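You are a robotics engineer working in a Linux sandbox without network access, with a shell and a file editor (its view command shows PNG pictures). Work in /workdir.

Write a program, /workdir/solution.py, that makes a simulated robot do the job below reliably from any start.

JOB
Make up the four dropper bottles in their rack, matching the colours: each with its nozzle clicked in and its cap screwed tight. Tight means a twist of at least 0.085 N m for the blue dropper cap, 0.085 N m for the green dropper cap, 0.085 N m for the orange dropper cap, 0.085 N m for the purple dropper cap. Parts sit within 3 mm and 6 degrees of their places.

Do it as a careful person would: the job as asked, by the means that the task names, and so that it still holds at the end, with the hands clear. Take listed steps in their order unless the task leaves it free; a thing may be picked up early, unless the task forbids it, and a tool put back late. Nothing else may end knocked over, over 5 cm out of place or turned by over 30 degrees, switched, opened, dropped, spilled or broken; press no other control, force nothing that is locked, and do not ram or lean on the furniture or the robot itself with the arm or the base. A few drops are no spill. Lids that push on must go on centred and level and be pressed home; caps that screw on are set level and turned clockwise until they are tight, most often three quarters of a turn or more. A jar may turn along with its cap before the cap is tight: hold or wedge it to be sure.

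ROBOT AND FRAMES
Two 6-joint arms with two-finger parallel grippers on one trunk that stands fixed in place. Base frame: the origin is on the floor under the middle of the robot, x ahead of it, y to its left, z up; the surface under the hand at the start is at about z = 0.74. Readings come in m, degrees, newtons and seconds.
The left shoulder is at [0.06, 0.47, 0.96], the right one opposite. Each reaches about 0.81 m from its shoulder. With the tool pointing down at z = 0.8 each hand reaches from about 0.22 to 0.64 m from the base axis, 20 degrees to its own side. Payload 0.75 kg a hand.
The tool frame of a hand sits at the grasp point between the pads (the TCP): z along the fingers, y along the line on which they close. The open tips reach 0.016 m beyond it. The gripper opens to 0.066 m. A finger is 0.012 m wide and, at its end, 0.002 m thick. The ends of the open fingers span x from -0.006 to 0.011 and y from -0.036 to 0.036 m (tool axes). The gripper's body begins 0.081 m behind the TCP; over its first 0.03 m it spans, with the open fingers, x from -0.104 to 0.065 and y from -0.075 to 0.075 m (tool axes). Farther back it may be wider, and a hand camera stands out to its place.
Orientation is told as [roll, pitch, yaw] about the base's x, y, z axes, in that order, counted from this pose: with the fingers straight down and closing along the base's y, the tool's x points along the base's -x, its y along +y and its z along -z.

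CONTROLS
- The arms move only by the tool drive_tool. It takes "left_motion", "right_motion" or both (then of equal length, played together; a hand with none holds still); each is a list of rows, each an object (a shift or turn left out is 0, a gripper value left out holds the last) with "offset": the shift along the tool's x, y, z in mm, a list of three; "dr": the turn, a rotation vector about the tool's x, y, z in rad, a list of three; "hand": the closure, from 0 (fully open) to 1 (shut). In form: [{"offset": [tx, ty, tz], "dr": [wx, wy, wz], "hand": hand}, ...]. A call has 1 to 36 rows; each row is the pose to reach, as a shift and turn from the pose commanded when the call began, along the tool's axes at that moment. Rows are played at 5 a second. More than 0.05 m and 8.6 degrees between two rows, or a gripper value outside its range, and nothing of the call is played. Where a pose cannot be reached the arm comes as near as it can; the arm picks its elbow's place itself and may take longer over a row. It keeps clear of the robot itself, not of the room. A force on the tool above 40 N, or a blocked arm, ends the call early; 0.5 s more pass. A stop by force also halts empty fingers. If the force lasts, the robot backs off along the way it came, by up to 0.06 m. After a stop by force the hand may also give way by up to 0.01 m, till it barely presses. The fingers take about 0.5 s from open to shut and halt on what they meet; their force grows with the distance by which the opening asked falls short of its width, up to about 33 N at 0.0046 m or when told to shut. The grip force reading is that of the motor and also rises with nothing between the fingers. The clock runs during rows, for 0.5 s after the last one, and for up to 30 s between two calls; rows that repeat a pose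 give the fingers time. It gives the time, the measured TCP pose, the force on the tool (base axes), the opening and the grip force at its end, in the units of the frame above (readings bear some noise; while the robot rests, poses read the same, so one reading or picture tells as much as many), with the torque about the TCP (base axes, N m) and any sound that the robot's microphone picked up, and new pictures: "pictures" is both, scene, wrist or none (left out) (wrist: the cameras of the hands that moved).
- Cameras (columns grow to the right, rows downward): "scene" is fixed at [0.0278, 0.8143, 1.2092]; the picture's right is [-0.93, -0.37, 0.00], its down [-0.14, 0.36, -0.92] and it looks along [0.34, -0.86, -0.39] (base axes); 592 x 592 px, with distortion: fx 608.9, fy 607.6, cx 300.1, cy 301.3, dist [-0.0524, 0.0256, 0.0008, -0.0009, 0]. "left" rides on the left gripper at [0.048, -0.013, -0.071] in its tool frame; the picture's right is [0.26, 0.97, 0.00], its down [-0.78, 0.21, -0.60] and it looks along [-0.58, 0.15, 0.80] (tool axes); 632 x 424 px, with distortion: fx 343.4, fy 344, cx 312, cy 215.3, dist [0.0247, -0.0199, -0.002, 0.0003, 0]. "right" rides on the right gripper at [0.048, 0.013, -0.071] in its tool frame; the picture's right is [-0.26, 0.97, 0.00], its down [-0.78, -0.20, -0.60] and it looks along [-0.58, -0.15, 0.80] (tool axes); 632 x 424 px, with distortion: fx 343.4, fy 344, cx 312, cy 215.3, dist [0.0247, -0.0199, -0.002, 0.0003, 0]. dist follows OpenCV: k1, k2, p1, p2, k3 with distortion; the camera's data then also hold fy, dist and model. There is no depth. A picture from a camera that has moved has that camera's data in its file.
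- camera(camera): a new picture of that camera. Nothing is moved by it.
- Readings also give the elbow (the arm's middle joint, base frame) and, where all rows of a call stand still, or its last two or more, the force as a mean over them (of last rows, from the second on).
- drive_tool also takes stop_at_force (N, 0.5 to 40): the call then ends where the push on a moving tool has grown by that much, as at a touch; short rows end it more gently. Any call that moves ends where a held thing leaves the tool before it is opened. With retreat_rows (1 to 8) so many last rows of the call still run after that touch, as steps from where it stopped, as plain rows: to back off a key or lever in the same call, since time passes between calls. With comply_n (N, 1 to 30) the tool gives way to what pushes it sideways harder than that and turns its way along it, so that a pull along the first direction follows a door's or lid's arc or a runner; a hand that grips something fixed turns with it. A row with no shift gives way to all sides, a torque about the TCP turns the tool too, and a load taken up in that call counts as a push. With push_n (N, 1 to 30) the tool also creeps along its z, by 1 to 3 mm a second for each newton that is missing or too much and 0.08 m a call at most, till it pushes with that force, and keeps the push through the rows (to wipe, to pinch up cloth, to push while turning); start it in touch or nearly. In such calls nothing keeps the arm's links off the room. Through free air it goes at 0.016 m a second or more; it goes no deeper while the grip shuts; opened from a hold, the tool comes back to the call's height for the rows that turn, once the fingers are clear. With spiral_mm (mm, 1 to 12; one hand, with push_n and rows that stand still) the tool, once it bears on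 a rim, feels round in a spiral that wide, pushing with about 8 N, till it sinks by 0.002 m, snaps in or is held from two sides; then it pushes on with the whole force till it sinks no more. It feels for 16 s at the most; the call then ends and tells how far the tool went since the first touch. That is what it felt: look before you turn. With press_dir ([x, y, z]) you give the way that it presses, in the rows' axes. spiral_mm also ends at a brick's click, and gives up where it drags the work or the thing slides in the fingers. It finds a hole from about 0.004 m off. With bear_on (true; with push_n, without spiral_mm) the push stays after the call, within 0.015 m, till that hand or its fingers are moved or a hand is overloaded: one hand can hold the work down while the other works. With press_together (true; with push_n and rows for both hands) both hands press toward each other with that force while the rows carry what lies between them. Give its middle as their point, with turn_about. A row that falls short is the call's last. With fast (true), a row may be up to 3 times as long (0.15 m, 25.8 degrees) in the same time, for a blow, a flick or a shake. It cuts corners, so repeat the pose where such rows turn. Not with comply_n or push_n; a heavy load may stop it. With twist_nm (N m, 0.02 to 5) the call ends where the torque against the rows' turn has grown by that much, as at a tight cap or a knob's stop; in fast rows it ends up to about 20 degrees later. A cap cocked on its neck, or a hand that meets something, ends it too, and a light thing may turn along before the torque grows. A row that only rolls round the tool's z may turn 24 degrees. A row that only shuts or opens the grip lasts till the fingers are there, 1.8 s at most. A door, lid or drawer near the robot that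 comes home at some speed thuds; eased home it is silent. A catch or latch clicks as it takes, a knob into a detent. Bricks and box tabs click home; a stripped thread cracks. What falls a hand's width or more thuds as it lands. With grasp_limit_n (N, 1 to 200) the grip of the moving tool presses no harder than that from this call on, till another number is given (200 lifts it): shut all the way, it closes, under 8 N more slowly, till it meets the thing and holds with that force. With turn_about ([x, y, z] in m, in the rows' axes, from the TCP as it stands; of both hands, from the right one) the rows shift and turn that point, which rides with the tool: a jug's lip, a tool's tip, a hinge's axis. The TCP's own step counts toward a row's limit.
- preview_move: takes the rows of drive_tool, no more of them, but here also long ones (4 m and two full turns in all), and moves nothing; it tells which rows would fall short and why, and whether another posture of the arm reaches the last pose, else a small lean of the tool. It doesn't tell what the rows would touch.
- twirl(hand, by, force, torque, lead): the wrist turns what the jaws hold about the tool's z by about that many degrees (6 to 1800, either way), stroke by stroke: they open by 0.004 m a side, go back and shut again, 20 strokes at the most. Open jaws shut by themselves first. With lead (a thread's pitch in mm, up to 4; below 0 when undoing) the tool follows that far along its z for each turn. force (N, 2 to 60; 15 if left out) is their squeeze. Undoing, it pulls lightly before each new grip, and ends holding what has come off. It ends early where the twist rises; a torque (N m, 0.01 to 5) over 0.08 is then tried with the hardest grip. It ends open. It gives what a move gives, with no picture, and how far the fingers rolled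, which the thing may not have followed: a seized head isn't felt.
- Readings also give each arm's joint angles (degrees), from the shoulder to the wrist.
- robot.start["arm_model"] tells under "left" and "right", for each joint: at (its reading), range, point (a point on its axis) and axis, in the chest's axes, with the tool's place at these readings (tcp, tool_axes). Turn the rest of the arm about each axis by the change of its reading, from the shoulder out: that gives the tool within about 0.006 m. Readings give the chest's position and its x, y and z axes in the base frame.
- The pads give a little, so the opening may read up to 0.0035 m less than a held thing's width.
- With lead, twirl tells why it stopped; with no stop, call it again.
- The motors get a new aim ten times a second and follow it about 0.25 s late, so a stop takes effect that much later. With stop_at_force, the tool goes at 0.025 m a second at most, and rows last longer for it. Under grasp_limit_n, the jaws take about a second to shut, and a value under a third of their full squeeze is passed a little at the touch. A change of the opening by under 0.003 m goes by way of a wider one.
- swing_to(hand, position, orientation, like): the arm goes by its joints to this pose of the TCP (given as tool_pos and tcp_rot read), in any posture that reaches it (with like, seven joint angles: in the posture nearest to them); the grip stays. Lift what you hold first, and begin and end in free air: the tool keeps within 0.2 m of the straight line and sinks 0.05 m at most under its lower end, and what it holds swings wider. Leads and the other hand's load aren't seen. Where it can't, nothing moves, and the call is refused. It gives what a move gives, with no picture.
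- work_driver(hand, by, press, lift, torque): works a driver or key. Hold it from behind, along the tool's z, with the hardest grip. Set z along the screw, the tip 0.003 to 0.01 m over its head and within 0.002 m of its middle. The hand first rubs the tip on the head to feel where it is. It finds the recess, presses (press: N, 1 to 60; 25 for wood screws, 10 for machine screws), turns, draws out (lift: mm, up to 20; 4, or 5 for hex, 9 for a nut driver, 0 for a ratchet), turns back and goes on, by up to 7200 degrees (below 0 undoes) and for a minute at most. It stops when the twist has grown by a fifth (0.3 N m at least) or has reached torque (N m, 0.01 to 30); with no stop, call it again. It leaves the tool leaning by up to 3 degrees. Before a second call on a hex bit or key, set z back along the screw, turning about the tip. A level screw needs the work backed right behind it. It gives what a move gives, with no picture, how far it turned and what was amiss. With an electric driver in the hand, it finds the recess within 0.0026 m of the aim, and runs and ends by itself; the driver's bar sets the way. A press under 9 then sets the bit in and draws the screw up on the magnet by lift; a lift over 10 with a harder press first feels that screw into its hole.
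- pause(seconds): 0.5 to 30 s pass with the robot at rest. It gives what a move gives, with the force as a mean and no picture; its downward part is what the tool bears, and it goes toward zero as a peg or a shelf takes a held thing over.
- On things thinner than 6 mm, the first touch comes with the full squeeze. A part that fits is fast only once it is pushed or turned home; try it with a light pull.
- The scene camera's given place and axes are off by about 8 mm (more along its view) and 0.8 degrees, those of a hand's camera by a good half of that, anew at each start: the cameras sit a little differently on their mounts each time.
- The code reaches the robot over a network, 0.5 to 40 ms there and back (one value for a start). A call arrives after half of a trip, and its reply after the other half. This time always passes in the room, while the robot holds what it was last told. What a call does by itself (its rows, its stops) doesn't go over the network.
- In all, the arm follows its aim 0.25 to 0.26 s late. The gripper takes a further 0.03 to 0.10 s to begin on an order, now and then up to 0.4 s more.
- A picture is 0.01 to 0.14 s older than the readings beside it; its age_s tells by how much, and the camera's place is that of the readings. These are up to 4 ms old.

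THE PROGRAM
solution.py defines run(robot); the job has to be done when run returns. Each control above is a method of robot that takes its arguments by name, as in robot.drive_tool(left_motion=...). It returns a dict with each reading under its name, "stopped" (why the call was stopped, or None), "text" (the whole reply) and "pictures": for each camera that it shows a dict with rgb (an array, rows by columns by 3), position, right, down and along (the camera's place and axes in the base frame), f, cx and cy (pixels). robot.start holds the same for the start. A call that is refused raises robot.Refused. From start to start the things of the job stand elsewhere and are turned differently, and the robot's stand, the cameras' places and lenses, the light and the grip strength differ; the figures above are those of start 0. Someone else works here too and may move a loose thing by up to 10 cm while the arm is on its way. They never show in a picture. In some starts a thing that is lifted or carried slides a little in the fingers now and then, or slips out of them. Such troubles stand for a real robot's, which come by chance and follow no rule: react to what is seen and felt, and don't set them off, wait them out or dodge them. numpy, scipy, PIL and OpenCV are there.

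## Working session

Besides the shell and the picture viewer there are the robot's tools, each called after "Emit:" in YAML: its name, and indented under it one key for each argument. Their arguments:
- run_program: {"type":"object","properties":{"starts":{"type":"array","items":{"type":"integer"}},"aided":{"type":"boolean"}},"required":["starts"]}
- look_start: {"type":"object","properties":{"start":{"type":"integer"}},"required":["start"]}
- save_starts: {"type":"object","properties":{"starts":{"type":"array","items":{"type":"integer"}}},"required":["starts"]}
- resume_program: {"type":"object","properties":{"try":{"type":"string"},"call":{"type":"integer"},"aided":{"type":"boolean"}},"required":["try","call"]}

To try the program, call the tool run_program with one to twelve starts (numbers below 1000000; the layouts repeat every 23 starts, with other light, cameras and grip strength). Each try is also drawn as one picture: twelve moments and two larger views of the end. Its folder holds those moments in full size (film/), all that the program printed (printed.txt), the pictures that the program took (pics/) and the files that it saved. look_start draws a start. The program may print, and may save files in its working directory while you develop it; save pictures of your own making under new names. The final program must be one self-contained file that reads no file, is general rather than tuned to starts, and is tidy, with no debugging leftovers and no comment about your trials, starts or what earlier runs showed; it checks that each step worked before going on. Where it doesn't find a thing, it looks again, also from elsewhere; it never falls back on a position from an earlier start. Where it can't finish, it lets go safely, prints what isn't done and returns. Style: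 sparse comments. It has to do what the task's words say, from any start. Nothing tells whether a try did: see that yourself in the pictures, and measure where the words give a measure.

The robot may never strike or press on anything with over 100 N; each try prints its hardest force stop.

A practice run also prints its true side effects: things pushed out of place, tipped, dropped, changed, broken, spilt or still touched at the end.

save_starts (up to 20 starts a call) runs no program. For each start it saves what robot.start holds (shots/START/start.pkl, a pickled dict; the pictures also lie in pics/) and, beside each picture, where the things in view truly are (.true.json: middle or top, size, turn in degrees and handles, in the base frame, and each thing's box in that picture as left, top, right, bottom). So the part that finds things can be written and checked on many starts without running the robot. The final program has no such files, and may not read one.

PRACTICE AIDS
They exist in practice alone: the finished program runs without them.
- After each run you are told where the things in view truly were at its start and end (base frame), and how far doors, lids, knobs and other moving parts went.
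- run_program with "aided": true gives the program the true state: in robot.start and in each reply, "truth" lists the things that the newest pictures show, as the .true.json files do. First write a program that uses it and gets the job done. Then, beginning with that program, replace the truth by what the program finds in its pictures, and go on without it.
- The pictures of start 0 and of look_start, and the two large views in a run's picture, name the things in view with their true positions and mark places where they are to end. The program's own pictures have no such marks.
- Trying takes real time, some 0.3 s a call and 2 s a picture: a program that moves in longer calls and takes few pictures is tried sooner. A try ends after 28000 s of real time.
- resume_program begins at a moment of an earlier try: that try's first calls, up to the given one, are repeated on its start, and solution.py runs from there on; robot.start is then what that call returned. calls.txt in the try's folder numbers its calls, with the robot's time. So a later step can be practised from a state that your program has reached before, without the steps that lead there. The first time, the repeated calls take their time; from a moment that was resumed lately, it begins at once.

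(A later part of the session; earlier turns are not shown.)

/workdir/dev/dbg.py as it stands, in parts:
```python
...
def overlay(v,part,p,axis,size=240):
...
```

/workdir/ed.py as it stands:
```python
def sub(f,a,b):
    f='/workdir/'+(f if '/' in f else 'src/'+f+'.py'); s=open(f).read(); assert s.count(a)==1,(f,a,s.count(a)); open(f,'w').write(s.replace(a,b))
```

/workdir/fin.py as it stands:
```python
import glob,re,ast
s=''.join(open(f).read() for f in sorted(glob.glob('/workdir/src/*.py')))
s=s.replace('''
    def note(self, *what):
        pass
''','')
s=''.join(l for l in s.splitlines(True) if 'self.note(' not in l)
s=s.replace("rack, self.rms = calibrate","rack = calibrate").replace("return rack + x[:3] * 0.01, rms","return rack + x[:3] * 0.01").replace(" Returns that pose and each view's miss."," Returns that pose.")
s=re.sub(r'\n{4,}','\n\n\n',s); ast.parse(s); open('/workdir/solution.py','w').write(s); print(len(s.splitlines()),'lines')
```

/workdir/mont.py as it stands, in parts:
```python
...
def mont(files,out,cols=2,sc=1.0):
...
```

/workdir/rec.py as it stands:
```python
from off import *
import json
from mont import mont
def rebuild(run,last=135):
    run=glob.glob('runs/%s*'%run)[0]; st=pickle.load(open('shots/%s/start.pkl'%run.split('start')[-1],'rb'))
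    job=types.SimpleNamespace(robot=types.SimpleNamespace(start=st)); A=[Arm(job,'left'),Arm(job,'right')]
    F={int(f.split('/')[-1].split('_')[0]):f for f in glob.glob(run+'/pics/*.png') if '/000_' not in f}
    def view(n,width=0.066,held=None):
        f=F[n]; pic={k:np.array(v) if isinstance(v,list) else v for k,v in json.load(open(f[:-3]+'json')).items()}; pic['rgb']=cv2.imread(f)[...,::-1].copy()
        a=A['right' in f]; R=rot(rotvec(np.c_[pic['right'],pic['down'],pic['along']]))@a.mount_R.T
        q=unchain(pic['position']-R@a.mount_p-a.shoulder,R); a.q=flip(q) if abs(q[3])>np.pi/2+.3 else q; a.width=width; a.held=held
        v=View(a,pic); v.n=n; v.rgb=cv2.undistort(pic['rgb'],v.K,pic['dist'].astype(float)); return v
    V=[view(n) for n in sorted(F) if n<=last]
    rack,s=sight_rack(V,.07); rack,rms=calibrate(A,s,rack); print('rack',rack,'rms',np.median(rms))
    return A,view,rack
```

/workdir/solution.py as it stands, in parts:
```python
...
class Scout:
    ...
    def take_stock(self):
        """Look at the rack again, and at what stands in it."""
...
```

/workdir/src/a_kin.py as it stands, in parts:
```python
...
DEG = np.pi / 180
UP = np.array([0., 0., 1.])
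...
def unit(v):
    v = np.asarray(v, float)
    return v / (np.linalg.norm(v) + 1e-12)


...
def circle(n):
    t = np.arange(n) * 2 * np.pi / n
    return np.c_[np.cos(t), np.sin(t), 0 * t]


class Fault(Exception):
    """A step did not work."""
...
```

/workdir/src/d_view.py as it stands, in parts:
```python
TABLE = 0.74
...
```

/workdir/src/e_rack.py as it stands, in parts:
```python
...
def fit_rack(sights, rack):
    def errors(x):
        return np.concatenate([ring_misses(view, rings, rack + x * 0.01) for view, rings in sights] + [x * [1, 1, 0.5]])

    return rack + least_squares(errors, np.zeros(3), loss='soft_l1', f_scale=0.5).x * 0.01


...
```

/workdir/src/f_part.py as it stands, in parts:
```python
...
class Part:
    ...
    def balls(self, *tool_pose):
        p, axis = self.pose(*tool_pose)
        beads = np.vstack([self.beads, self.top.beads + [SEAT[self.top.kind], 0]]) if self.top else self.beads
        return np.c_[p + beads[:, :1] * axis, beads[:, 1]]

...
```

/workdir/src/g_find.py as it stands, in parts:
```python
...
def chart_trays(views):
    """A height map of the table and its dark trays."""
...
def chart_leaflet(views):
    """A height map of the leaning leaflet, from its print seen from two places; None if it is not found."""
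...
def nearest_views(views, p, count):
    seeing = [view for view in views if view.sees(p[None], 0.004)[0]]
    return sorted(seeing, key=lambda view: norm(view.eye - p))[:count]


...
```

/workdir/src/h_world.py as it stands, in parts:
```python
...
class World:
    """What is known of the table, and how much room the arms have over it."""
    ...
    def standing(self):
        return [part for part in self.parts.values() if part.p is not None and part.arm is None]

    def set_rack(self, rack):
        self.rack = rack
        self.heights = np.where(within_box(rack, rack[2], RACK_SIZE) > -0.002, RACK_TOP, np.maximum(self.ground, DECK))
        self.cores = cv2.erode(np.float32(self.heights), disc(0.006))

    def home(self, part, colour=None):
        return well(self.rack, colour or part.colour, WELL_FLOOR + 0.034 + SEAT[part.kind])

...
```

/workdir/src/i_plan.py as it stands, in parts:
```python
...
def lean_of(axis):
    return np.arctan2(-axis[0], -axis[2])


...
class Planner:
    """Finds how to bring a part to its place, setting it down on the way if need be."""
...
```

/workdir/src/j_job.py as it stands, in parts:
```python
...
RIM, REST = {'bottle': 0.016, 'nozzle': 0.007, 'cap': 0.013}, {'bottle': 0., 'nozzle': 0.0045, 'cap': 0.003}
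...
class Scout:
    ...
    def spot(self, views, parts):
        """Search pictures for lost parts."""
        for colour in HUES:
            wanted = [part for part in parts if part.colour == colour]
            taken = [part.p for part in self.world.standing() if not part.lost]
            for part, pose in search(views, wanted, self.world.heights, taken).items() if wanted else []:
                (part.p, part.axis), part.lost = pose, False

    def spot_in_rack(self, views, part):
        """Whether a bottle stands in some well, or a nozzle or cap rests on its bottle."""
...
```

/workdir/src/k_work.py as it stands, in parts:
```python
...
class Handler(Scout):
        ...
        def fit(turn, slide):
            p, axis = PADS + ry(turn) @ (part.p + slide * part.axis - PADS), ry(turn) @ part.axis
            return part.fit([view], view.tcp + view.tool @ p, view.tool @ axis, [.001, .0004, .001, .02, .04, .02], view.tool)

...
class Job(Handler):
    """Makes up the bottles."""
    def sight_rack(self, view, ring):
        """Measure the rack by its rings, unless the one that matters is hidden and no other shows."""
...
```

```bash
cd /workdir && cat > t82.py <<'E'
from rec import *
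np.set_printoptions(precision=1)
A,view,rack=rebuild('059_start28011',132); W=World(A); W.ground=np.zeros_like(W.ground)+TABLE; W.set_rack(rack)
for b in W.bottles: b.p=W.home(b); b.lost=False; b.placed=True
b=W.parts['bottle','blue']; n=W.parts['nozzle','blue']; ims=[]
for group in((382,386,390,393),(398,402,406,410),(562,566,570,573),(580,584,588,591),(1377,1381,1385,1388)):
    V=[view(k) for k in group]
    for v in V: v.things={p:p.balls() for p in W.standing()}
    r,s=sight_rack(V,.015); W.set_rack(fit_rack(s,r)); print(group,'rack',W.rack[:2]*1e3,len(s))
    for part in(b,n):
        p0=W.home(part)+REST[part.kind]*UP
        for shift,tilt in((.0015,.01),(.004,.15),(.004,.4)):
            p,axis,sc=part.fit(nearest_views(V,p0,4),p0,UP,[shift]*3+[tilt]*3,reach=.008); print('  ',part.kind,shift,tilt,(p-W.home(part))*1e3,axis/DEG,'%.2f'%sc)
    if group[0]<400: ims+=[overlay(v,n,p,axis,half=45) for v in V]
mont(ims,'v/m.png',4,1)
E
timeout 200 python t82.py; grep -n "def nearest_views" -A12 src/g_find.py
```

```text
rack [ 0.5 -0.1  3.1] rms 0.25046430043705814
(382, 386, 390, 393) rack [492.6 -66.1] 4
   bottle 0.0015 0.01 [ 4.6  3.3 -3.9] [ 1.9  0.3 57.3] 0.34
   bottle 0.004 0.15 [4.  3.1 7.6] [-7.3 -5.8 56.5] 0.31
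   bottle 0.004 0.4 [4.  3.1 7.6] [-7.4 -5.9 56.5] 0.31
   nozzle 0.0015 0.01 [11.2  8.3  9.9] [ 0.  -0.4 57.3] 0.52
   nozzle 0.004 0.15 [13.4  9.9  5.8] [ 6.3 -3.8 56.8] 0.51
   nozzle 0.004 0.4 [10.4 10.   1.2] [51.8 24.5  1.3] 0.25
(398, 402, 406, 410) rack [492.4 -66.2] 4
   bottle 0.0015 0.01 [5.3 4.  5.2] [ 0.2  1.6 57.3] 0.41
   bottle 0.004 0.15 [3.8 2.8 7.2] [-10.7  -6.1  56. ] 0.37
   bottle 0.004 0.4 [3.8 2.8 7.1] [-10.7  -6.1  55.9] 0.37
   nozzle 0.0015 0.01 [11.9  9.   9. ] [ 0.3 -0.6 57.3] 0.42
   nozzle 0.004 0.15 [14.  10.3  5.4] [21.7 13.7 51.2] 0.47
   nozzle 0.004 0.4 [11.7  9.2  3. ] [15.7 31.8 45. ] 0.21
(562, 566, 570, 573) rack [492.5 -66. ] 4
   bottle 0.0015 0.01 [ 4.4  3.2 -3. ] [ 0.3  0.6 57.3] 0.35
   bottle 0.004 0.15 [ 3.8  2.4 -7. ] [ 6.6  7.7 56.4] 0.35
   bottle 0.004 0.4 [ 3.7  2.3 -7.1] [ 6.7  8.1 56.3] 0.33
   nozzle 0.0015 0.01 [11.2  8.2  9.9] [ 0.1 -0.5 57.3] 0.49
   nozzle 0.004 0.15 [14.2 10.7  5.7] [15.7  6.5 54.7] 0.71
   nozzle 0.004 0.4 [11.3 10.5  0.7] [33.2 -5.6 46.4] 0.33
(580, 584, 588, 591) rack [492.4 -66. ] 4
   bottle 0.0015 0.01 [5.2 4.1 5.2] [ 0.3  0.4 57.3] 0.37
   bottle 0.004 0.15 [4.1 3.1 7.5] [-7.4 -6.4 56.5] 0.33
   bottle 0.004 0.4 [4.1 3.1 7.4] [-7.4 -6.4 56.5] 0.33
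   nozzle 0.0015 0.01 [12.3  9.   8.6] [ 0.1 -0.2 57.3] 0.55
   nozzle 0.004 0.15 [14.5 10.8  5.8] [14.9  6.1 55. ] 0.73
   nozzle 0.004 0.4 [14.3 10.9  5.1] [17.9  6.9 54. ] 0.63
(1377, 1381, 1385, 1388) rack [492.5 -66.1] 3
   bottle 0.0015 0.01 [ 0.5 -0.3 -0.5] [ 0.1 -0.4 57.3] 0.62
   bottle 0.004 0.15 [ 0.6 -0.2 -0.5] [ 0.2 -0.6 57.3] 0.62
   bottle 0.004 0.4 [ 0.6 -0.2 -0.5] [ 0.2 -0.6 57.3] 0.62
   nozzle 0.0015 0.01 [ 1.8 -0.3  2.7] [ 1.6 -0.5 57.3] 0.93
   nozzle 0.004 0.15 [ 1.7 -0.2  2.6] [ 5.1 -0.7 57.1] 0.94
   nozzle 0.004 0.4 [ 1.7 -0.2  2.6] [ 5.2 -0.6 57.1] 0.94
86:def nearest_views(views, p, count):
87-    seeing = [view for view in views if view.sees(p[None], 0.004)[0]]
88-    return sorted(seeing, key=lambda view: norm(view.eye - p))[:count]
89-
90-
91-def fit_resting(part, views, p, axis, rough=False):
92-    spread, axes = [.008, .008, .0012] + ([.002] * 3 if abs(axis[2]) > 0.9 else [.002, .04, .4]), rz(bearing(axis))
93-    if rough:
94-        return part.converge(views, p, axis, spread, axes, (.008, .005, .002))
95-    return part.fit(views, p, axis, spread, axes, 0.008)
96-
97-
98-def coloured_spots(views, colour, z, radius):
```

View /workdir/v/m.png

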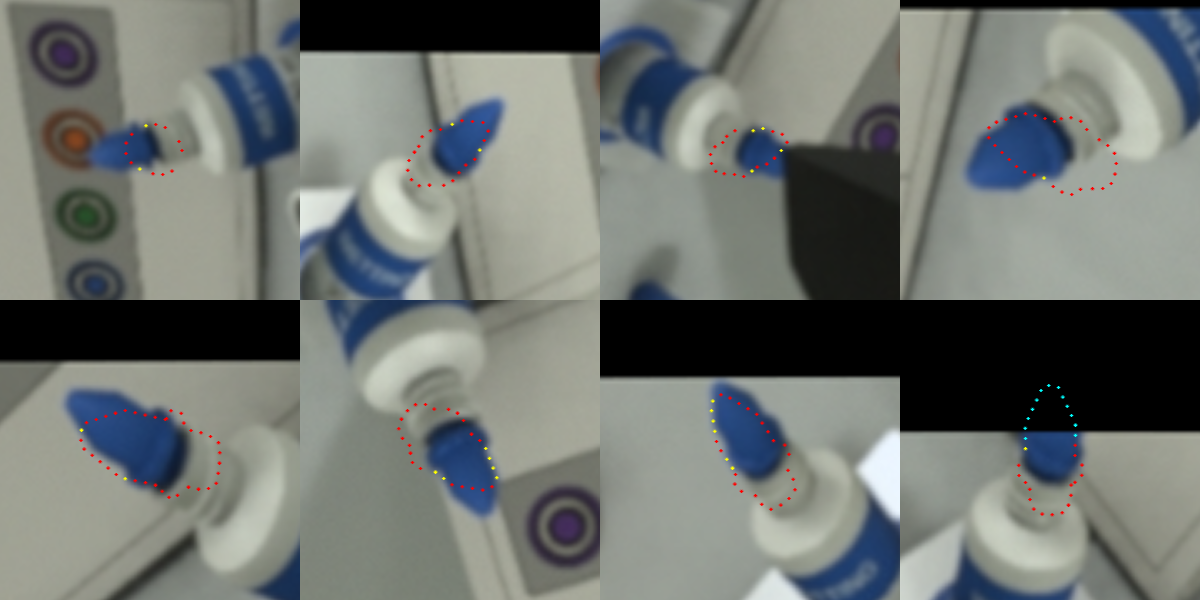

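```bash
cd /workdir && mkdir -p old/v9 && cp src/*.py old/v9/ && python - <<'E'
from ed import sub
sub('j_job','''        for shift, tilt in ((0.0015, 0.01), (0.004, 0.15)) if places else ():
            fits = [part.fit(nearest_views(views, p, 4), p, UP, [shift] * 3 + [tilt] * 3, reach=0.008) for p in places]
''','''        upright = [(p, UP) for p in places]
        leaning = [(world.home(part) + 0.005 * way + 0.002 * UP, unit(UP + 0.2 * way)) for way in circle(8)] * (part is bottle)
        for poses, shift, tilt in ((upright, 0.0015, 0.01), (upright, 0.004, 0.15), (leaning, 0.002, 0.08)):
            if not poses:
                break
            fits = [part.fit(nearest_views(views, p, 4), p, axis, [shift] * 3 + [tilt] * 3, reach=0.008) for p, axis in poses]
''')
sub('k_work','''            raise Fault('no way to take hold of a part')
''','''            part.lost = True
            raise Fault('no way to take hold of the ' + part.name)
''')
E
cat > t83.py <<'E'
from rec import *
import time
np.set_printoptions(precision=1)
A,view,rack=rebuild('059_start28011',132); J=Job.__new__(Job); J.arms=A; W=J.world=World(A)
V=[view(int(f.split('/')[-1].split('_')[0])) for f in sorted(glob.glob('runs/059_start28011/pics/*.png')) if 0<int(f.split('/')[-1].split('_')[0])<=132]
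leaflet=chart_leaflet(V); W.ground=np.maximum(chart_trays(V),TABLE if leaflet is None else leaflet); W.set_rack(rack)
J.note=lambda w,part,p,axis,sc,v: print('    ',part.name,(p-W.home(part))*1e3,axis/DEG,'%.2f'%sc)
b=W.parts['bottle','blue']; n=W.parts['nozzle','blue']
for group in((382,386,390,393),(398,402,406,410),(562,566,570,573),(1377,1381,1385,1388)):
    for x in W.bottles: x.p=W.home(x); x.axis=UP; x.lost=False; x.placed=True
    n.p=None; n.lost=True
    V=[view(k) for k in group]
    for v in V: v.things={p:p.balls() for p in W.standing()}
    r,s=sight_rack(V,.015); W.set_rack(fit_rack(s,r)); t=time.time(); print(group)
    if not J.spot_in_rack(V,b): b.lost,b.placed=True,False
    if not J.spot_in_rack(V,n): J.spot(V,[n])
    print('  bottle',b.lost,b.placed,'nozzle',n.lost,n.p is not None and n.p*1e3,'%.1fs'%(time.time()-t))
    for a in A: a.q=a.target=a.rest
    part=n if b.placed else b
    if not part.lost:
        plan=Planner(W,part).plan() or Planner(W,part).plan(True,True); print('  plan',part.name,plan and (plan[0].name,round(lean_of(plan[1].axis)/DEG),plan[3]))
E
grep -n "def circle" -A4 src/a_kin.py; timeout 170 python t83.py
```

```text
80:def circle(n):
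81-    t = np.arange(n) * 2 * np.pi / n
82-    return np.c_[np.cos(t), np.sin(t), 0 * t]
83-
84-
rack [ 0.5 -0.1  3.1] rms 0.25046430043705814
(382, 386, 390, 393)
     blue bottle [ 4.6  3.3 -3.9] [ 1.8  0.3 57.3] 0.35
     blue bottle [4.  3.  7.6] [-7.3 -6.  56.5] 0.31
     blue bottle [5.3 3.8 3.9] [10.9  9.1 55.5] 0.75
  bottle False False nozzle False [569.  -59.1 769. ] 1.3s
  plan blue bottle None
(398, 402, 406, 410)
     blue bottle [5.3 4.  5.2] [ 0.2  1.6 57.3] 0.41
     blue bottle [3.8 2.8 7.2] [-10.7  -6.1  56. ] 0.37
     blue bottle [5.3 4.1 4. ] [10.7  8.5 55.6] 0.74
  bottle False False nozzle True False 0.9s
  plan blue bottle ('right', 45, None)
(562, 566, 570, 573)
     blue bottle [ 4.4  3.2 -3. ] [ 0.3  0.6 57.3] 0.35
     blue bottle [ 3.8  2.4 -7. ] [ 6.6  7.7 56.4] 0.35
     blue bottle [5.2 3.9 3.9] [10.9  9.5 55.4] 0.77
  bottle False False nozzle False [569.4 -58.6 768.8] 1.1s
  plan blue bottle None
(1377, 1381, 1385, 1388)
     blue bottle [ 0.6 -0.3 -0.5] [ 0.1 -0.4 57.3] 0.62
     blue nozzle [ 1.8 -0.3  2.7] [ 1.6 -0.5 57.3] 0.93
  bottle False True nozzle False [581.2 -69.8 821.7] 0.1s
  plan blue nozzle ('right', 35, None)
```

```bash
cd /workdir && python - <<'E'
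from ed import sub
sub('j_job','''        self.spot(views, [part for part in world.parts.values() if part.lost])
''','''        # What may rest loose on a leaning bottle is looked for once that stands upright again.
        leaning = [bottle.colour for bottle in world.bottles if not bottle.lost and 0.9 < bottle.axis[2] < np.cos(5 * DEG)]
        for part in world.parts.values():
            if part.lost and part.colour in leaning:
                part.p = None
        self.spot(views, [part for part in world.parts.values() if part.lost and part.colour not in leaning])
''')
E
cat > t84.py <<'E'
from rec import *
np.set_printoptions(precision=1)
A,view,rack=rebuild('059_start28011',132); J=Job.__new__(Job); J.arms=A; W=J.world=World(A)
V=[view(int(f.split('/')[-1].split('_')[0])) for f in sorted(glob.glob('runs/059_start28011/pics/*.png')) if 0<int(f.split('/')[-1].split('_')[0])<=132]
leaflet=chart_leaflet(V); W.ground=np.maximum(chart_trays(V),TABLE if leaflet is None else leaflet); W.set_rack(rack)
b=W.parts['bottle','blue']; n=W.parts['nozzle','blue']
for group in((382,386,390,393),(562,566,570,573),(1377,1381,1385,1388)):
    for x in W.parts.values(): x.lost=False
    for x in W.bottles: x.p=W.home(x); x.axis=UP; x.placed=True
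    n.p=W.home(n)+[.01,.01,.005]; n.lost=True
    V=[view(k) for k in group]
    for v in V: v.things={p:p.balls() for p in W.standing() if not p.lost}
    J.orbit=lambda *a:V; J.take_stock()
    for a in A: a.q=a.target=a.rest
    part=n if b.placed else b; plan=Planner(W,part).plan() or Planner(W,part).plan(True,True)
    print(group,[x.placed for x in W.bottles],b.axis/DEG,'nozzle',n.lost,n.p,'plan',part.name,plan and (plan[0].name,round(lean_of(plan[1].axis)/DEG),plan[3]))
E
timeout 100 python t84.py && python fin.py && cp solution.py old/final_d.py && diff old/final_c.py solution.py
```

```text
rack [ 0.5 -0.1  3.1] rms 0.25046430043705814
(382, 386, 390, 393) [False, True, True, True] [10.9  9.1 55.5] nozzle True None plan blue bottle ('right', 45, None)
(562, 566, 570, 573) [False, True, True, True] [10.9  9.5 55.4] nozzle True None plan blue bottle ('right', 45, None)
(1377, 1381, 1385, 1388) [True, False, False, False] [ 0.   0.  57.3] nozzle False [ 0.6 -0.1  0.8] plan blue nozzle ('right', 35, None)
1892 lines
1378,1379c1378,1383
<         for shift, tilt in ((0.0015, 0.01), (0.004, 0.15)) if places else ():
<             fits = [part.fit(nearest_views(views, p, 4), p, UP, [shift] * 3 + [tilt] * 3, reach=0.008) for p in places]
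---
>         upright = [(p, UP) for p in places]
>         leaning = [(world.home(part) + 0.005 * way + 0.002 * UP, unit(UP + 0.2 * way)) for way in circle(8)] * (part is bottle)
>         for poses, shift, tilt in ((upright, 0.0015, 0.01), (upright, 0.004, 0.15), (leaning, 0.002, 0.08)):
>             if not poses:
>                 break
>             fits = [part.fit(nearest_views(views, p, 4), p, axis, [shift] * 3 + [tilt] * 3, reach=0.008) for p, axis in poses]
1418c1422,1427
<         self.spot(views, [part for part in world.parts.values() if part.lost])
---
>         # What may rest loose on a leaning bottle is looked for once that stands upright again.
>         leaning = [bottle.colour for bottle in world.bottles if not bottle.lost and 0.9 < bottle.axis[2] < np.cos(5 * DEG)]
>         for part in world.parts.values():
>             if part.lost and part.colour in leaning:
>                 part.p = None
>         self.spot(views, [part for part in world.parts.values() if part.lost and part.colour not in leaning])
1824c1833,1834
<             raise Fault('no way to take hold of a part')
---
>             part.lost = True
>             raise Fault('no way to take hold of the ' + part.name)
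```

```bash
cd /workdir; cmp solution.py old/final_d.py && echo same; diff old/final_c.py old/final_d.py; ls -t runs 2>/dev/null | head
```

```text
same
1378,1379c1378,1383
<         for shift, tilt in ((0.0015, 0.01), (0.004, 0.15)) if places else ():
<             fits = [part.fit(nearest_views(views, p, 4), p, UP, [shift] * 3 + [tilt] * 3, reach=0.008) for p in places]
---
>         upright = [(p, UP) for p in places]
>         leaning = [(world.home(part) + 0.005 * way + 0.002 * UP, unit(UP + 0.2 * way)) for way in circle(8)] * (part is bottle)
>         for poses, shift, tilt in ((upright, 0.0015, 0.01), (upright, 0.004, 0.15), (leaning, 0.002, 0.08)):
>             if not poses:
>                 break
>             fits = [part.fit(nearest_views(views, p, 4), p, axis, [shift] * 3 + [tilt] * 3, reach=0.008) for p, axis in poses]
1418c1422,1427
<         self.spot(views, [part for part in world.parts.values() if part.lost])
---
>         # What may rest loose on a leaning bottle is looked for once that stands upright again.
>         leaning = [bottle.colour for bottle in world.bottles if not bottle.lost and 0.9 < bottle.axis[2] < np.cos(5 * DEG)]
>         for part in world.parts.values():
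>             if part.lost and part.colour in leaning:
>                 part.p = None
>         self.spot(views, [part for part in world.parts.values() if part.lost and part.colour not in leaning])
1824c1833,1834
<             raise Fault('no way to take hold of a part')
---
>             part.lost = True
>             raise Fault('no way to take hold of the ' + part.name)
059_start28011
059_start31014
059_start29005
059_start32010
059_start30022
059_start27015
058_start23003
058_start21018
058_start24012
058_start22016
```

Emit:
run_program:
  starts: [28011,33003,34005,35020,36010,37000]

```text
start 28011: the program ran to its end; ended at 1519 s after 1382 calls; force stops 0; side effects: none; picture: runs/061_start28011/film.png
truly, at the start (base frame, m): dropper rack middle [0.494, -0.061, 0.751], turned 178.0 degrees; blue dropper bottle middle [0.525, 0.423, 0.778], turned 155.0 degrees; green dropper bottle middle [0.424, 0.06, 0.774], turned -149.0 degrees; orange dropper bottle middle [0.474, 0.173, 0.774], turned -76.0 degrees; purple dropper bottle middle [0.304, 0.183, 0.774], turned 150.0 degrees; blue dropper nozzle middle [0.389, 0.131, 0.752], turned 46.0 degrees; blue dropper cap middle [0.66, -0.163, 0.758], turned -13.0 degrees; green dropper nozzle middle [0.492, -0.151, 0.75], turned 76.0 degrees; green dropper cap middle [0.401, 0.227, 0.758], turned -129.0 degrees; orange dropper nozzle middle [0.314, 0.074, 0.752], turned 47.0 degrees; orange dropper cap middle [0.511, 0.075, 0.758], turned -174.0 degrees; purple dropper cap middle [0.31, -0.165, 0.758], turned -174.0 degrees; job tray middle [0.492, -0.22, 0.748], turned -89.0 degrees; job tray middle [0.465, 0.387, 0.746], turned -81.0 degrees; leaflet middle [0.734, 0.128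, 0.873], turned -91.0 degrees
truly, at the end (base frame, m): dropper rack middle [0.494, -0.062, 0.751], turned 178.0 degrees; blue dropper bottle middle [0.582, -0.067, 0.78], turned -54.0 degrees; green dropper bottle middle [0.523, -0.065, 0.78], turned 121.0 degrees; orange dropper bottle middle [0.465, -0.062, 0.78], turned 87.0 degrees; purple dropper bottle middle [0.407, -0.061, 0.78], turned -105.0 degrees; blue dropper cap middle [0.582, -0.067, 0.82], turned 177.0 degrees; green dropper cap middle [0.523, -0.065, 0.82], turned 21.0 degrees; orange dropper cap middle [0.465, -0.062, 0.82], turned -114.0 degrees; purple dropper cap middle [0.407, -0.061, 0.82], turned 55.0 degrees; job tray middle [0.465, 0.387, 0.746], turned -81.0 degrees
All four bottles are made up.

start 33003: the program ran to its end; ended at 1417 s after 1311 calls; force stops 0; side effects: none; picture: runs/061_start33003/film.png
truly, at the start (base frame, m): dropper rack middle [0.46, -0.03, 0.751], turned -84.0 degrees; blue dropper bottle middle [0.546, 0.051, 0.774], turned 37.0 degrees; green dropper bottle middle [0.446, 0.255, 0.778], turned -13.0 degrees; orange dropper bottle middle [0.321, 0.09, 0.774], turned -130.0 degrees; purple dropper bottle middle [0.57, 0.11, 0.774], turned -175.0 degrees; blue dropper nozzle middle [0.549, -0.39, 0.75], turned -74.0 degrees; blue dropper cap middle [0.407, -0.359, 0.762], turned 25.0 degrees; green dropper nozzle middle [0.324, -0.143, 0.752], turned 177.0 degrees; green dropper cap middle [0.323, -0.302, 0.758], turned -151.0 degrees; orange dropper nozzle middle [0.48, -0.176, 0.752], turned 177.0 degrees; orange dropper cap middle [0.343, -0.371, 0.758], turned -156.0 degrees; purple dropper nozzle middle [0.31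, -0.196, 0.752], turned -5.0 degrees; purple dropper cap middle [0.335, -0.072, 0.758], turned 174.0 degrees; job tray middle [0.408, 0.248, 0.746], turned -94.0 degrees; job tray middle [0.475, -0.323, 0.748], turned -90.0 degrees; leaflet middle [0.74, -0.074, 0.873], turned -87.0 degrees
truly, at the end (base frame, m): dropper rack middle [0.46, -0.03, 0.751], turned -84.0 degrees; blue dropper bottle middle [0.452, 0.057, 0.78], turned -77.0 degrees; green dropper bottle middle [0.459, -0.002, 0.78], turned -104.0 degrees; orange dropper bottle middle [0.464, -0.059, 0.78], turned 94.0 degrees; purple dropper bottle middle [0.471, -0.116, 0.78], turned 110.0 degrees; green dropper cap middle [0.459, -0.002, 0.82], turned -69.0 degrees; orange dropper cap middle [0.464, -0.059, 0.82], turned 163.0 degrees; purple dropper cap middle [0.471, -0.116, 0.82], turned 26.0 degrees; job tray middle [0.475, -0.324, 0.748], turned -90.0 degrees
All four bottles are made up.

start 34005: the program ran to its end; ended at 1339 s after 1229 calls; force stops 0; side effects: none; picture: runs/061_start34005/film.png
truly, at the start (base frame, m): dropper rack middle [0.436, 0.087, 0.751], turned -95.0 degrees; blue dropper bottle middle [0.47, 0.245, 0.774], turned -167.0 degrees; green dropper bottle middle [0.291, 0.374, 0.774], turned 114.0 degrees; purple dropper bottle middle [0.536, 0.252, 0.774], turned -165.0 degrees; blue dropper nozzle middle [0.518, 0.076, 0.752], turned 19.0 degrees; blue dropper cap middle [0.273, -0.029, 0.758], turned -122.0 degrees; green dropper nozzle middle [0.424, -0.044, 0.746], turned 3.0 degrees; green dropper cap middle [0.339, -0.022, 0.758], turned 59.0 degrees; orange dropper nozzle middle [0.293, 0.098, 0.752], turned -81.0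 degrees; orange dropper cap middle [0.266, -0.273, 0.758], turned 82.0 degrees; purple dropper nozzle middle [0.291, -0.074, 0.752], turned -73.0 degrees; purple dropper cap middle [0.336, -0.216, 0.762], turned 90.0 degrees; job tray middle [0.434, 0.399, 0.746], turned -88.0 degrees; job tray middle [0.425, -0.173, 0.748], turned -90.0 degrees; leaflet middle [0.693, 0.086, 0.873], turned -89.0 degrees
truly, at the end (base frame, m): dropper rack middle [0.436, 0.087, 0.751], turned -95.0 degrees; blue dropper bottle middle [0.446, 0.174, 0.78], turned 132.0 degrees; green dropper bottle middle [0.44, 0.117, 0.78], turned -4.0 degrees; orange dropper bottle middle [0.435, 0.058, 0.78], turned 16.0 degrees; purple dropper bottle middle [0.43, 0.0, 0.78], turned 24.0 degrees; blue dropper cap middle [0.446, 0.174, 0.82], turned -114.0 degrees; green dropper cap middle [0.44, 0.117, 0.82], turned -128.0 degrees; orange dropper cap middle [0.435, 0.058, 0.82], turned 139.0 degrees; purple dropper cap middle [0.43, 0.0, 0.82], turned 77.0 degrees; job tray middle [0.434, 0.399, 0.746], turned -88.0 degrees; face cloth middle [0.558, -0.658, 0.759], its own corners [[0.604, -0.759, 0.743], [0.611, -0.622, 0.746], [0.521, -0.53, 0.743], [0.481, -0.71, 0.744]], 32% lying open
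Trying again: no clear way for the left arm.
All four bottles are made up.

start 35020: the program ran to its end; ended at 1290 s after 1205 calls; force stops 0; side effects: none; picture: runs/061_start35020/film.png
truly, at the start (base frame, m): dropper rack middle [0.435, 0.141, 0.751], turned 7.0 degrees; blue dropper bottle middle [0.311, 0.403, 0.774], turned -97.0 degrees; green dropper bottle middle [0.443, 0.235, 0.774], turned -78.0 degrees; orange dropper bottle middle [0.5, 0.575, 0.774], turned 34.0 degrees; purple dropper bottle middle [0.303, 0.303, 0.774], turned 143.0 degrees; blue dropper nozzle middle [0.407, -0.144, 0.756], turned -112.0 degrees; blue dropper cap middle [0.313, -0.3, 0.758], turned -24.0 degrees; green dropper nozzle middle [0.608, -0.271, 0.752], turned -146.0 degrees; green dropper cap middle [0.323, 0.044, 0.758], turned 145.0 degrees; orange dropper nozzle middle [0.543, -0.354, 0.752], turned 72.0 degrees; orange dropper cap middle [0.527, -0.027, 0.758], turned -149.0 degrees; purple dropper nozzle middle [0.606, -0.234, 0.752], turned 18.0 degrees; purple dropper cap middle [0.528, 0.048, 0.758], turned -57.0 degrees; job tray middle [0.475, -0.173, 0.748], turned -90.0 degrees; job tray middle [0.474, 0.4, 0.746], turned -86.0 degrees; leaflet middle [0.724, 0.168, 0.873], turned -91.0 degrees
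truly, at the end (base frame, m): dropper rack middle [0.435, 0.141, 0.751], turned 7.0 degrees; blue dropper bottle middle [0.349, 0.132, 0.78], turned 129.0 degrees; green dropper bottle middle [0.406, 0.139, 0.78], turned -131.0 degrees; orange dropper bottle middle [0.464, 0.147, 0.78], turned -91.0 degrees; purple dropper bottle middle [0.521, 0.154, 0.78], turned 90.0 degrees; blue dropper cap middle [0.349, 0.132, 0.82], turned 10.0 degrees; green dropper cap middle [0.406, 0.139, 0.82], turned 14.0 degrees; orange dropper cap middle [0.464, 0.147, 0.82], turned 76.0 degrees; purple dropper cap middle [0.521, 0.154, 0.82], turned 167.0 degrees; job tray middle [0.474, 0.4, 0.746], turned -86.0 degrees
All four bottles are made up.

start 36010: the program ran to its end; ended at 1477 s after 1368 calls; force stops 0; side effects: none; picture: runs/061_start36010/film.png
truly, at the start (base frame, m): dropper rack middle [0.418, -0.005, 0.751], turned 147.0 degrees; blue dropper bottle middle [0.413, 0.395, 0.778], turned 92.0 degrees; green dropper bottle middle [0.335, 0.144, 0.774], turned 131.0 degrees; orange dropper bottle middle [0.338, 0.337, 0.774], turned -174.0 degrees; purple dropper bottle middle [0.454, 0.271, 0.778], turned -131.0 degrees; blue dropper nozzle middle [0.425, -0.283, 0.756], turned 101.0 degrees; blue dropper cap middle [0.598, -0.419, 0.758], turned -142.0 degrees; green dropper nozzle middle [0.569, -0.012, 0.752], turned 54.0 degrees; green dropper cap middle [0.641, -0.227, 0.758], turned 92.0 degrees; orange dropper nozzle middle [0.6, -0.199, 0.752], turned -85.0 degrees; orange dropper cap middle [0.588, -0.156, 0.758], turned -52.0 degrees; purple dropper nozzle middle [0.362, -0.298, 0.752], turned 146.0 degrees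; purple dropper cap middle [0.447, -0.462, 0.758], turned -58.0 degrees; job tray middle [0.475, -0.273, 0.748], turned -90.0 degrees; job tray middle [0.471, 0.327, 0.746], turned -116.0 degrees; leaflet middle [0.74, 0.026, 0.873], turned -91.0 degrees
truly, at the end (base frame, m): dropper rack middle [0.418, -0.006, 0.751], turned 147.0 degrees; blue dropper bottle middle [0.49, -0.055, 0.78], turned -20.0 degrees; green dropper bottle middle [0.442, -0.023, 0.78], turned -130.0 degrees; orange dropper bottle middle [0.393, 0.009, 0.78], turned -151.0 degrees; purple dropper bottle middle [0.344, 0.041, 0.78], turned 56.0 degrees; blue dropper cap middle [0.49, -0.055, 0.82], turned 78.0 degrees; green dropper cap middle [0.442, -0.023, 0.82], turned -64.0 degrees; orange dropper cap middle [0.393, 0.009, 0.82], turned 99.0 degrees; purple dropper cap middle [0.344, 0.041, 0.82], turned -72.0 degrees; job tray middle [0.471, 0.327, 0.746], turned -116.0 degrees
Trying again: the purple nozzle is not in the fingers.
All four bottles are made up.

start 37000: the program ran to its end; ended at 1515 s after 1422 calls; force stops 0; side effects: none; picture: runs/061_start37000/film.png
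truly, at the start (base frame, m): dropper rack middle [0.501, 0.058, 0.751], turned -14.0 degrees; blue dropper bottle middle [0.324, 0.432, 0.774], turned -166.0 degrees; green dropper bottle middle [0.318, 0.32, 0.774], turned 84.0 degrees; orange dropper bottle middle [0.498, 0.266, 0.778], turned -88.0 degrees; purple dropper bottle middle [0.352, 0.172, 0.774], turned 94.0 degrees; blue dropper nozzle middle [0.386, -0.157, 0.752], turned -140.0 degrees; blue dropper cap middle [0.347, -0.114, 0.758], turned 65.0 degrees; green dropper nozzle middle [0.6, -0.227, 0.752], turned -178.0 degrees; green dropper cap middle [0.506, -0.1, 0.758], turned 47.0 degrees; orange dropper nozzle middle [0.437, -0.118, 0.752], turned 12.0 degrees; orange dropper cap middle [0.343, 0.024, 0.758], turned -57.0 degrees; purple dropper nozzle middle [0.538, -0.031, 0.752], turned -78.0 degrees; purple dropper cap middle [0.577, -0.32, 0.758], turned 178.0 degrees; job tray middle [0.422, -0.295, 0.748], turned -84.0 degrees; job tray middle [0.506, 0.278, 0.746], turned -94.0 degrees
truly, at the end (base frame, m): dropper rack middle [0.502, 0.058, 0.751], turned -14.0 degrees; blue dropper bottle middle [0.418, 0.081, 0.78], turned 75.0 degrees; green dropper bottle middle [0.474, 0.067, 0.78], turned -135.0 degrees; orange dropper bottle middle [0.53, 0.054, 0.78], turned 62.0 degrees; purple dropper bottle middle [0.586, 0.04, 0.78], turned -20.0 degrees; blue dropper cap middle [0.418, 0.081, 0.82], turned -80.0 degrees; green dropper cap middle [0.474, 0.067, 0.82], turned -11.0 degrees; orange dropper cap middle [0.53, 0.054, 0.82], turned 52.0 degrees; purple dropper cap middle [0.586, 0.04, 0.82], turned -10.0 degrees; job tray middle [0.422, -0.295, 0.748], turned -84.0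 degrees
All four bottles are made up.
```

```bash
cd /workdir; cat t79.py; ls runs/061_start33003 runs/061_start33003/film; cat runs/061_start33003/printed.txt; cat runs/061_start36010/printed.txt
```

```text
import glob,cv2,numpy as np
from mont import mont
ims=[]
for run in sorted(glob.glob('runs/055_*')+glob.glob('runs/056_*')):
    F=sorted(glob.glob(run+'/pics/*.png'),key=lambda f:int(f.split('/')[-1].split('_')[0]))[-4:]
    def rich(f):
        h=cv2.cvtColor(cv2.imread(f),cv2.COLOR_BGR2HSV); return min(((abs(h[...,0].astype(int)-c)<9)&(h[...,1]>110)&(h[...,2]>40)).sum() for c in (110,63,11,134))
    f=max(F,key=rich); im=cv2.imread(f); im=((im/255.)**.8*255).astype('uint8'); cv2.putText(im,run.split('start')[-1],(5,30),0,1,(0,255,0),2); ims.append(im)
mont(ims,'v/m.png',4,.62)
runs/061_start33003:
calls.txt
film
film.png
pics
printed.txt
solution.py

runs/061_start33003/film:
00_0s.png
01_47s.png
02_82s.png
03_147s.png
04_229s.png
05_349s.png
06_479s.png
07_657s.png
08_810s.png
09_998s.png
10_1165s.png
11_1417s.png
All four bottles are made up.
Trying again: the purple nozzle is not in the fingers.
All four bottles are made up.
```

View /workdir/runs/061_start33003/film.png

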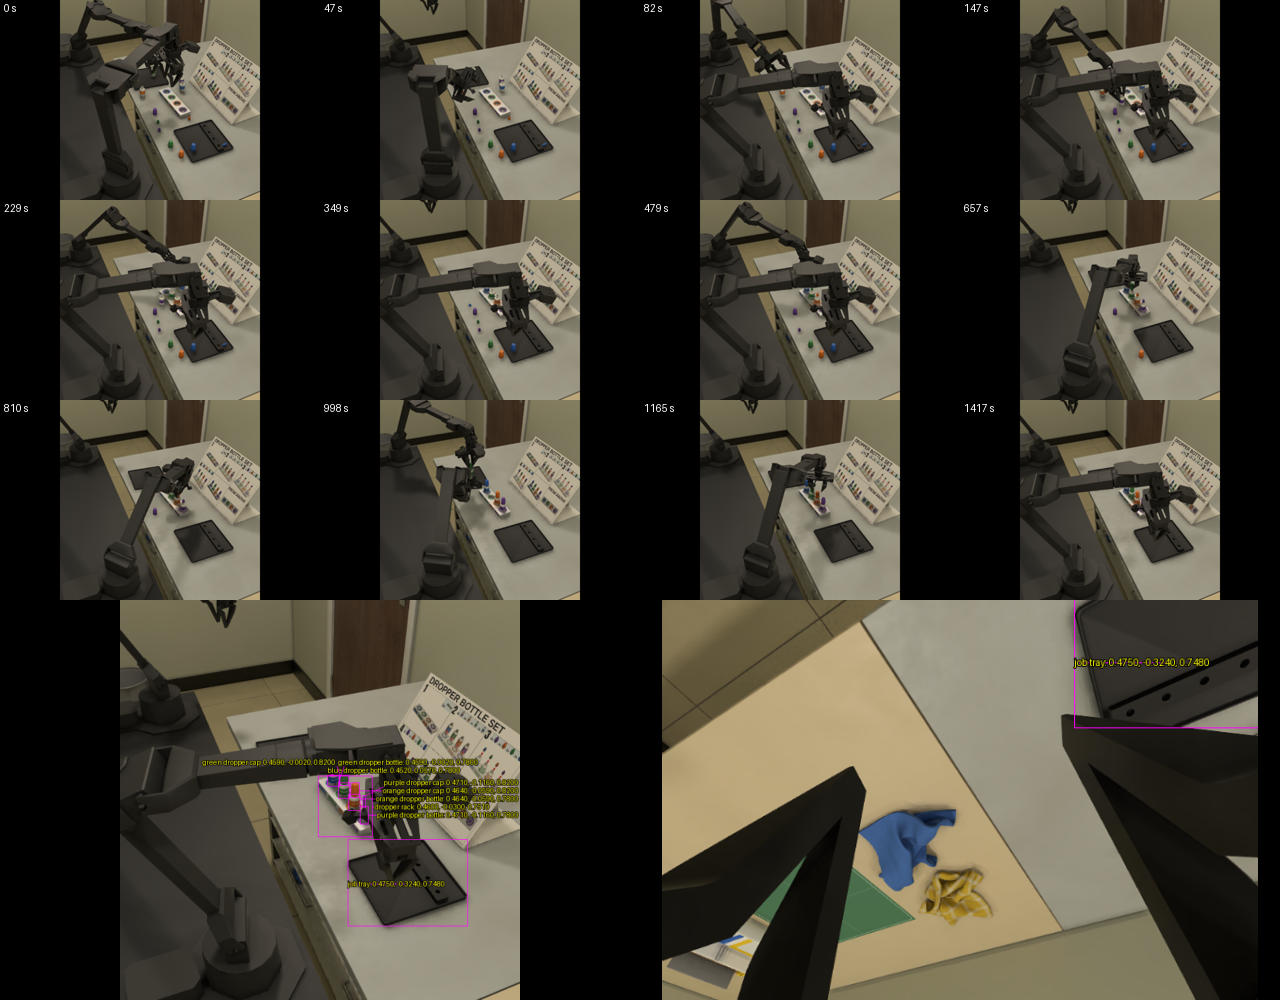

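```bash
cd /workdir; sed "s#glob.glob('runs/055_\*')+glob.glob('runs/056_\*')#glob.glob('runs/061_*')#; s#4,.62#3,.85#" t79.py > t80.py; python t80.py
```

```text
(no output)
```

View /workdir/v/m.png

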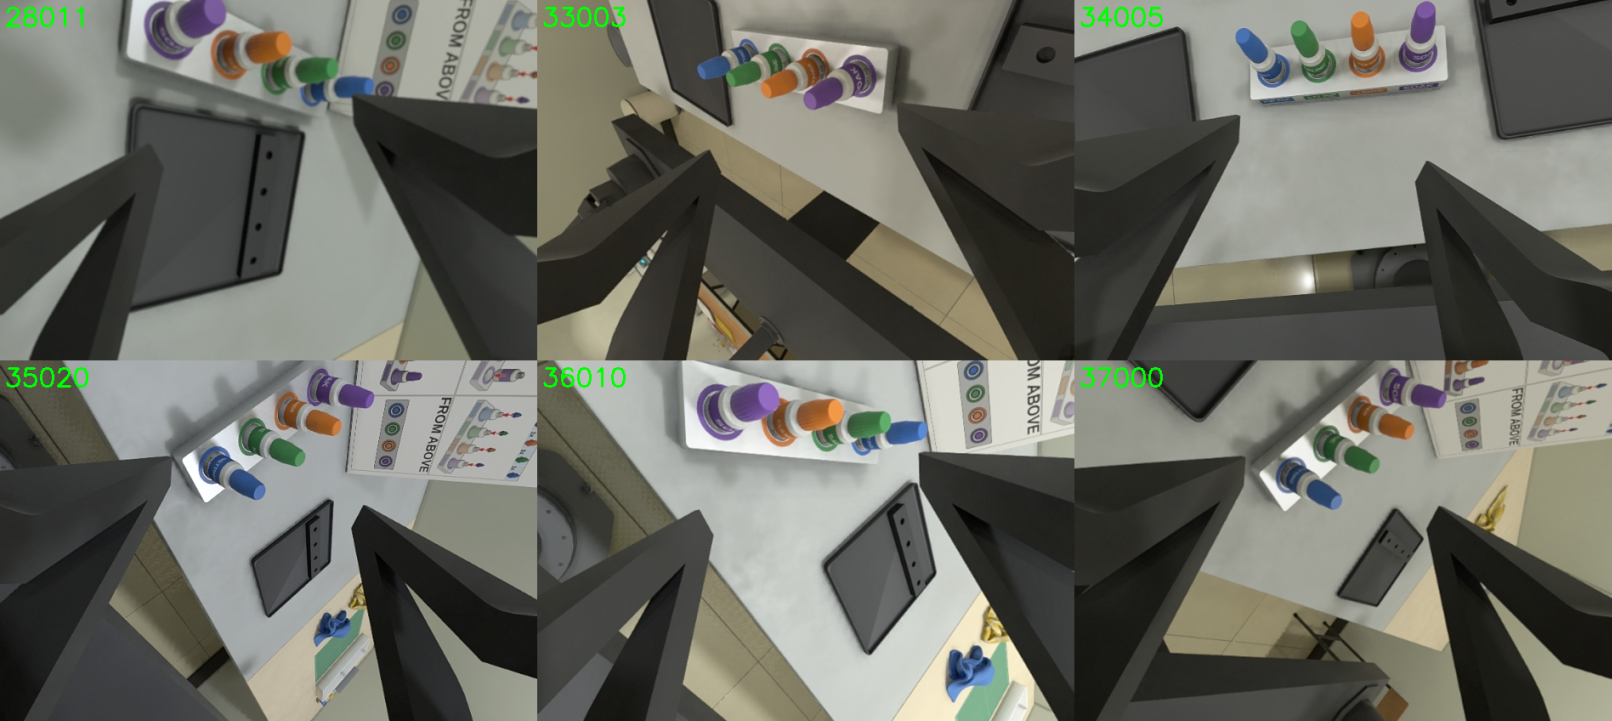

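```bash
cd /workdir; grep -n "not in the fingers" -B25 -A6 solution.py | head -120; cat cs.py; cat pp.py; head -c 600 runs/061_start36010/calls.txt; echo; cut -c1-60 runs/061_start36010/calls.txt | awk '{print $3,$4}' | sort | uniq -c | sort -rn | head
```

```text
1419-        for part in world.parts.values():
1420-            if (part.lost or part.placed and part.kind == 'bottle') and not self.spot_in_rack(views, part):
1421-                part.lost, part.placed = True, False
1422-        # What may rest loose on a leaning bottle is looked for once that stands upright again.
1423-        leaning = [bottle.colour for bottle in world.bottles if not bottle.lost and 0.9 < bottle.axis[2] < np.cos(5 * DEG)]
1424-        for part in world.parts.values():
1425-            if part.lost and part.colour in leaning:
1426-                part.p = None
1427-        self.spot(views, [part for part in world.parts.values() if part.lost and part.colour not in leaning])
1428-
1429-
1430-SQUEEZE = {'bottle': 24, 'nozzle': 28, 'cap': 24}
1431-CLEAR = {'bottle': 0.028, 'nozzle': 0.025, 'cap': 0.038}
1432-GIRTH = {'bottle': (0.025, 0.033), 'nozzle': (0.007, 0.016), 'cap': (0.0165, 0.024)}
1433-COLLAR = 0.0122
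1434-
1435-
1436-class Handler(Scout):
1437-    """Picks parts up and puts them down."""
1438-
1439-    def holds(self, arm):
1440-        return arm.handle is not None and GIRTH[arm.handle][0] < arm.width < GIRTH[arm.handle][1]
1441-
1442-    def check_grip(self, arm, part):
1443-        if not self.holds(arm):
1444:            raise Fault('the %s is not in the fingers' % part.name)
1445-
1446-    def hover(self, arm, q):
1447-        """The view from just short of a grip."""
1448-        p, R = arm.pose(q)
1449-        self.travel(arm, arm.solve(p - BACK * R[:, 2], R, q, 4 * DEG))
1450-        return self.look(arm)
import sys,glob
run=glob.glob('runs/%s*'%sys.argv[1])[0]
P=sorted(int(f.split('/')[-1].split('_')[0]) for f in glob.glob(run+'/pics/*.png') if '/000_' not in f)
L=[l.split() for l in open(run+'/calls.txt') if l[0].isdigit()]; k=0; t0=0; a,b=map(int,sys.argv[2].split('-')); cur=0
for l in L:
    t=float(l[1])
    if l[3]=='camera':
        cur=P[k]; k+=1
        if a<=cur<=b: print('\npic',cur,'call',l[0],end=': ')
    elif a<=cur<=b: print('%s%.1f'%(l[3][0],t-t0),end=' ')
    t0=t
print()
import sys,glob,cv2
from mont import mont
run=glob.glob('runs/%s*'%sys.argv[1])[0]; a,b=map(int,sys.argv[2].split('-')); ims=[]
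for f in sorted(glob.glob(run+'/pics/*.png'),key=lambda f:int(f.split('/')[-1].split('_')[0])):
    n=int(f.split('/')[-1].split('_')[0])
    if a<=n<=b:
        im=cv2.imread(f); im=((im/255.)**.75*255).astype('uint8'); cv2.putText(im,f.split('/')[-1][:-4],(5,30),0,1,(0,255,0),2); ims.append(im)
mont(ims,'v/m.png',4 if len(ims)>9 else 3,0.6 if len(ims)>9 else .8)
1 1.5 s swing_to
2 2.9 s swing_to
3 4.3 s swing_to
4 5.3 s swing_to
5 6.3 s pause
6 6.3 s camera
7 7.8 s swing_to
8 8.8 s pause
9 8.8 s camera
10 10.2 s swing_to
11 11.2 s pause
12 11.2 s camera
13 12.6 s swing_to
14 13.6 s pause
15 13.6 s camera
16 15.0 s swing_to
17 16.0 s pause
18 16.0 s camera
19 17.4 s swing_to
20 18.4 s pause
21 18.4 s camera
22 19.9 s swing_to
23 20.9 s pause
24 20.9 s camera
25 22.4 s swing_to
26 23.4 s swing_to
27 24.4 s pause
28 24.4 s camera
29 25.9 s swing_to
30 26.9 s pause
31 26.9 s camera
32 28.2 s swing_to
33 29.2 s pause
34 29.2 s camera
35 30.7 s swing_to
36 
    686 s drive_tool
    441 s swing_to
    117 s pause
    117 s camera
```

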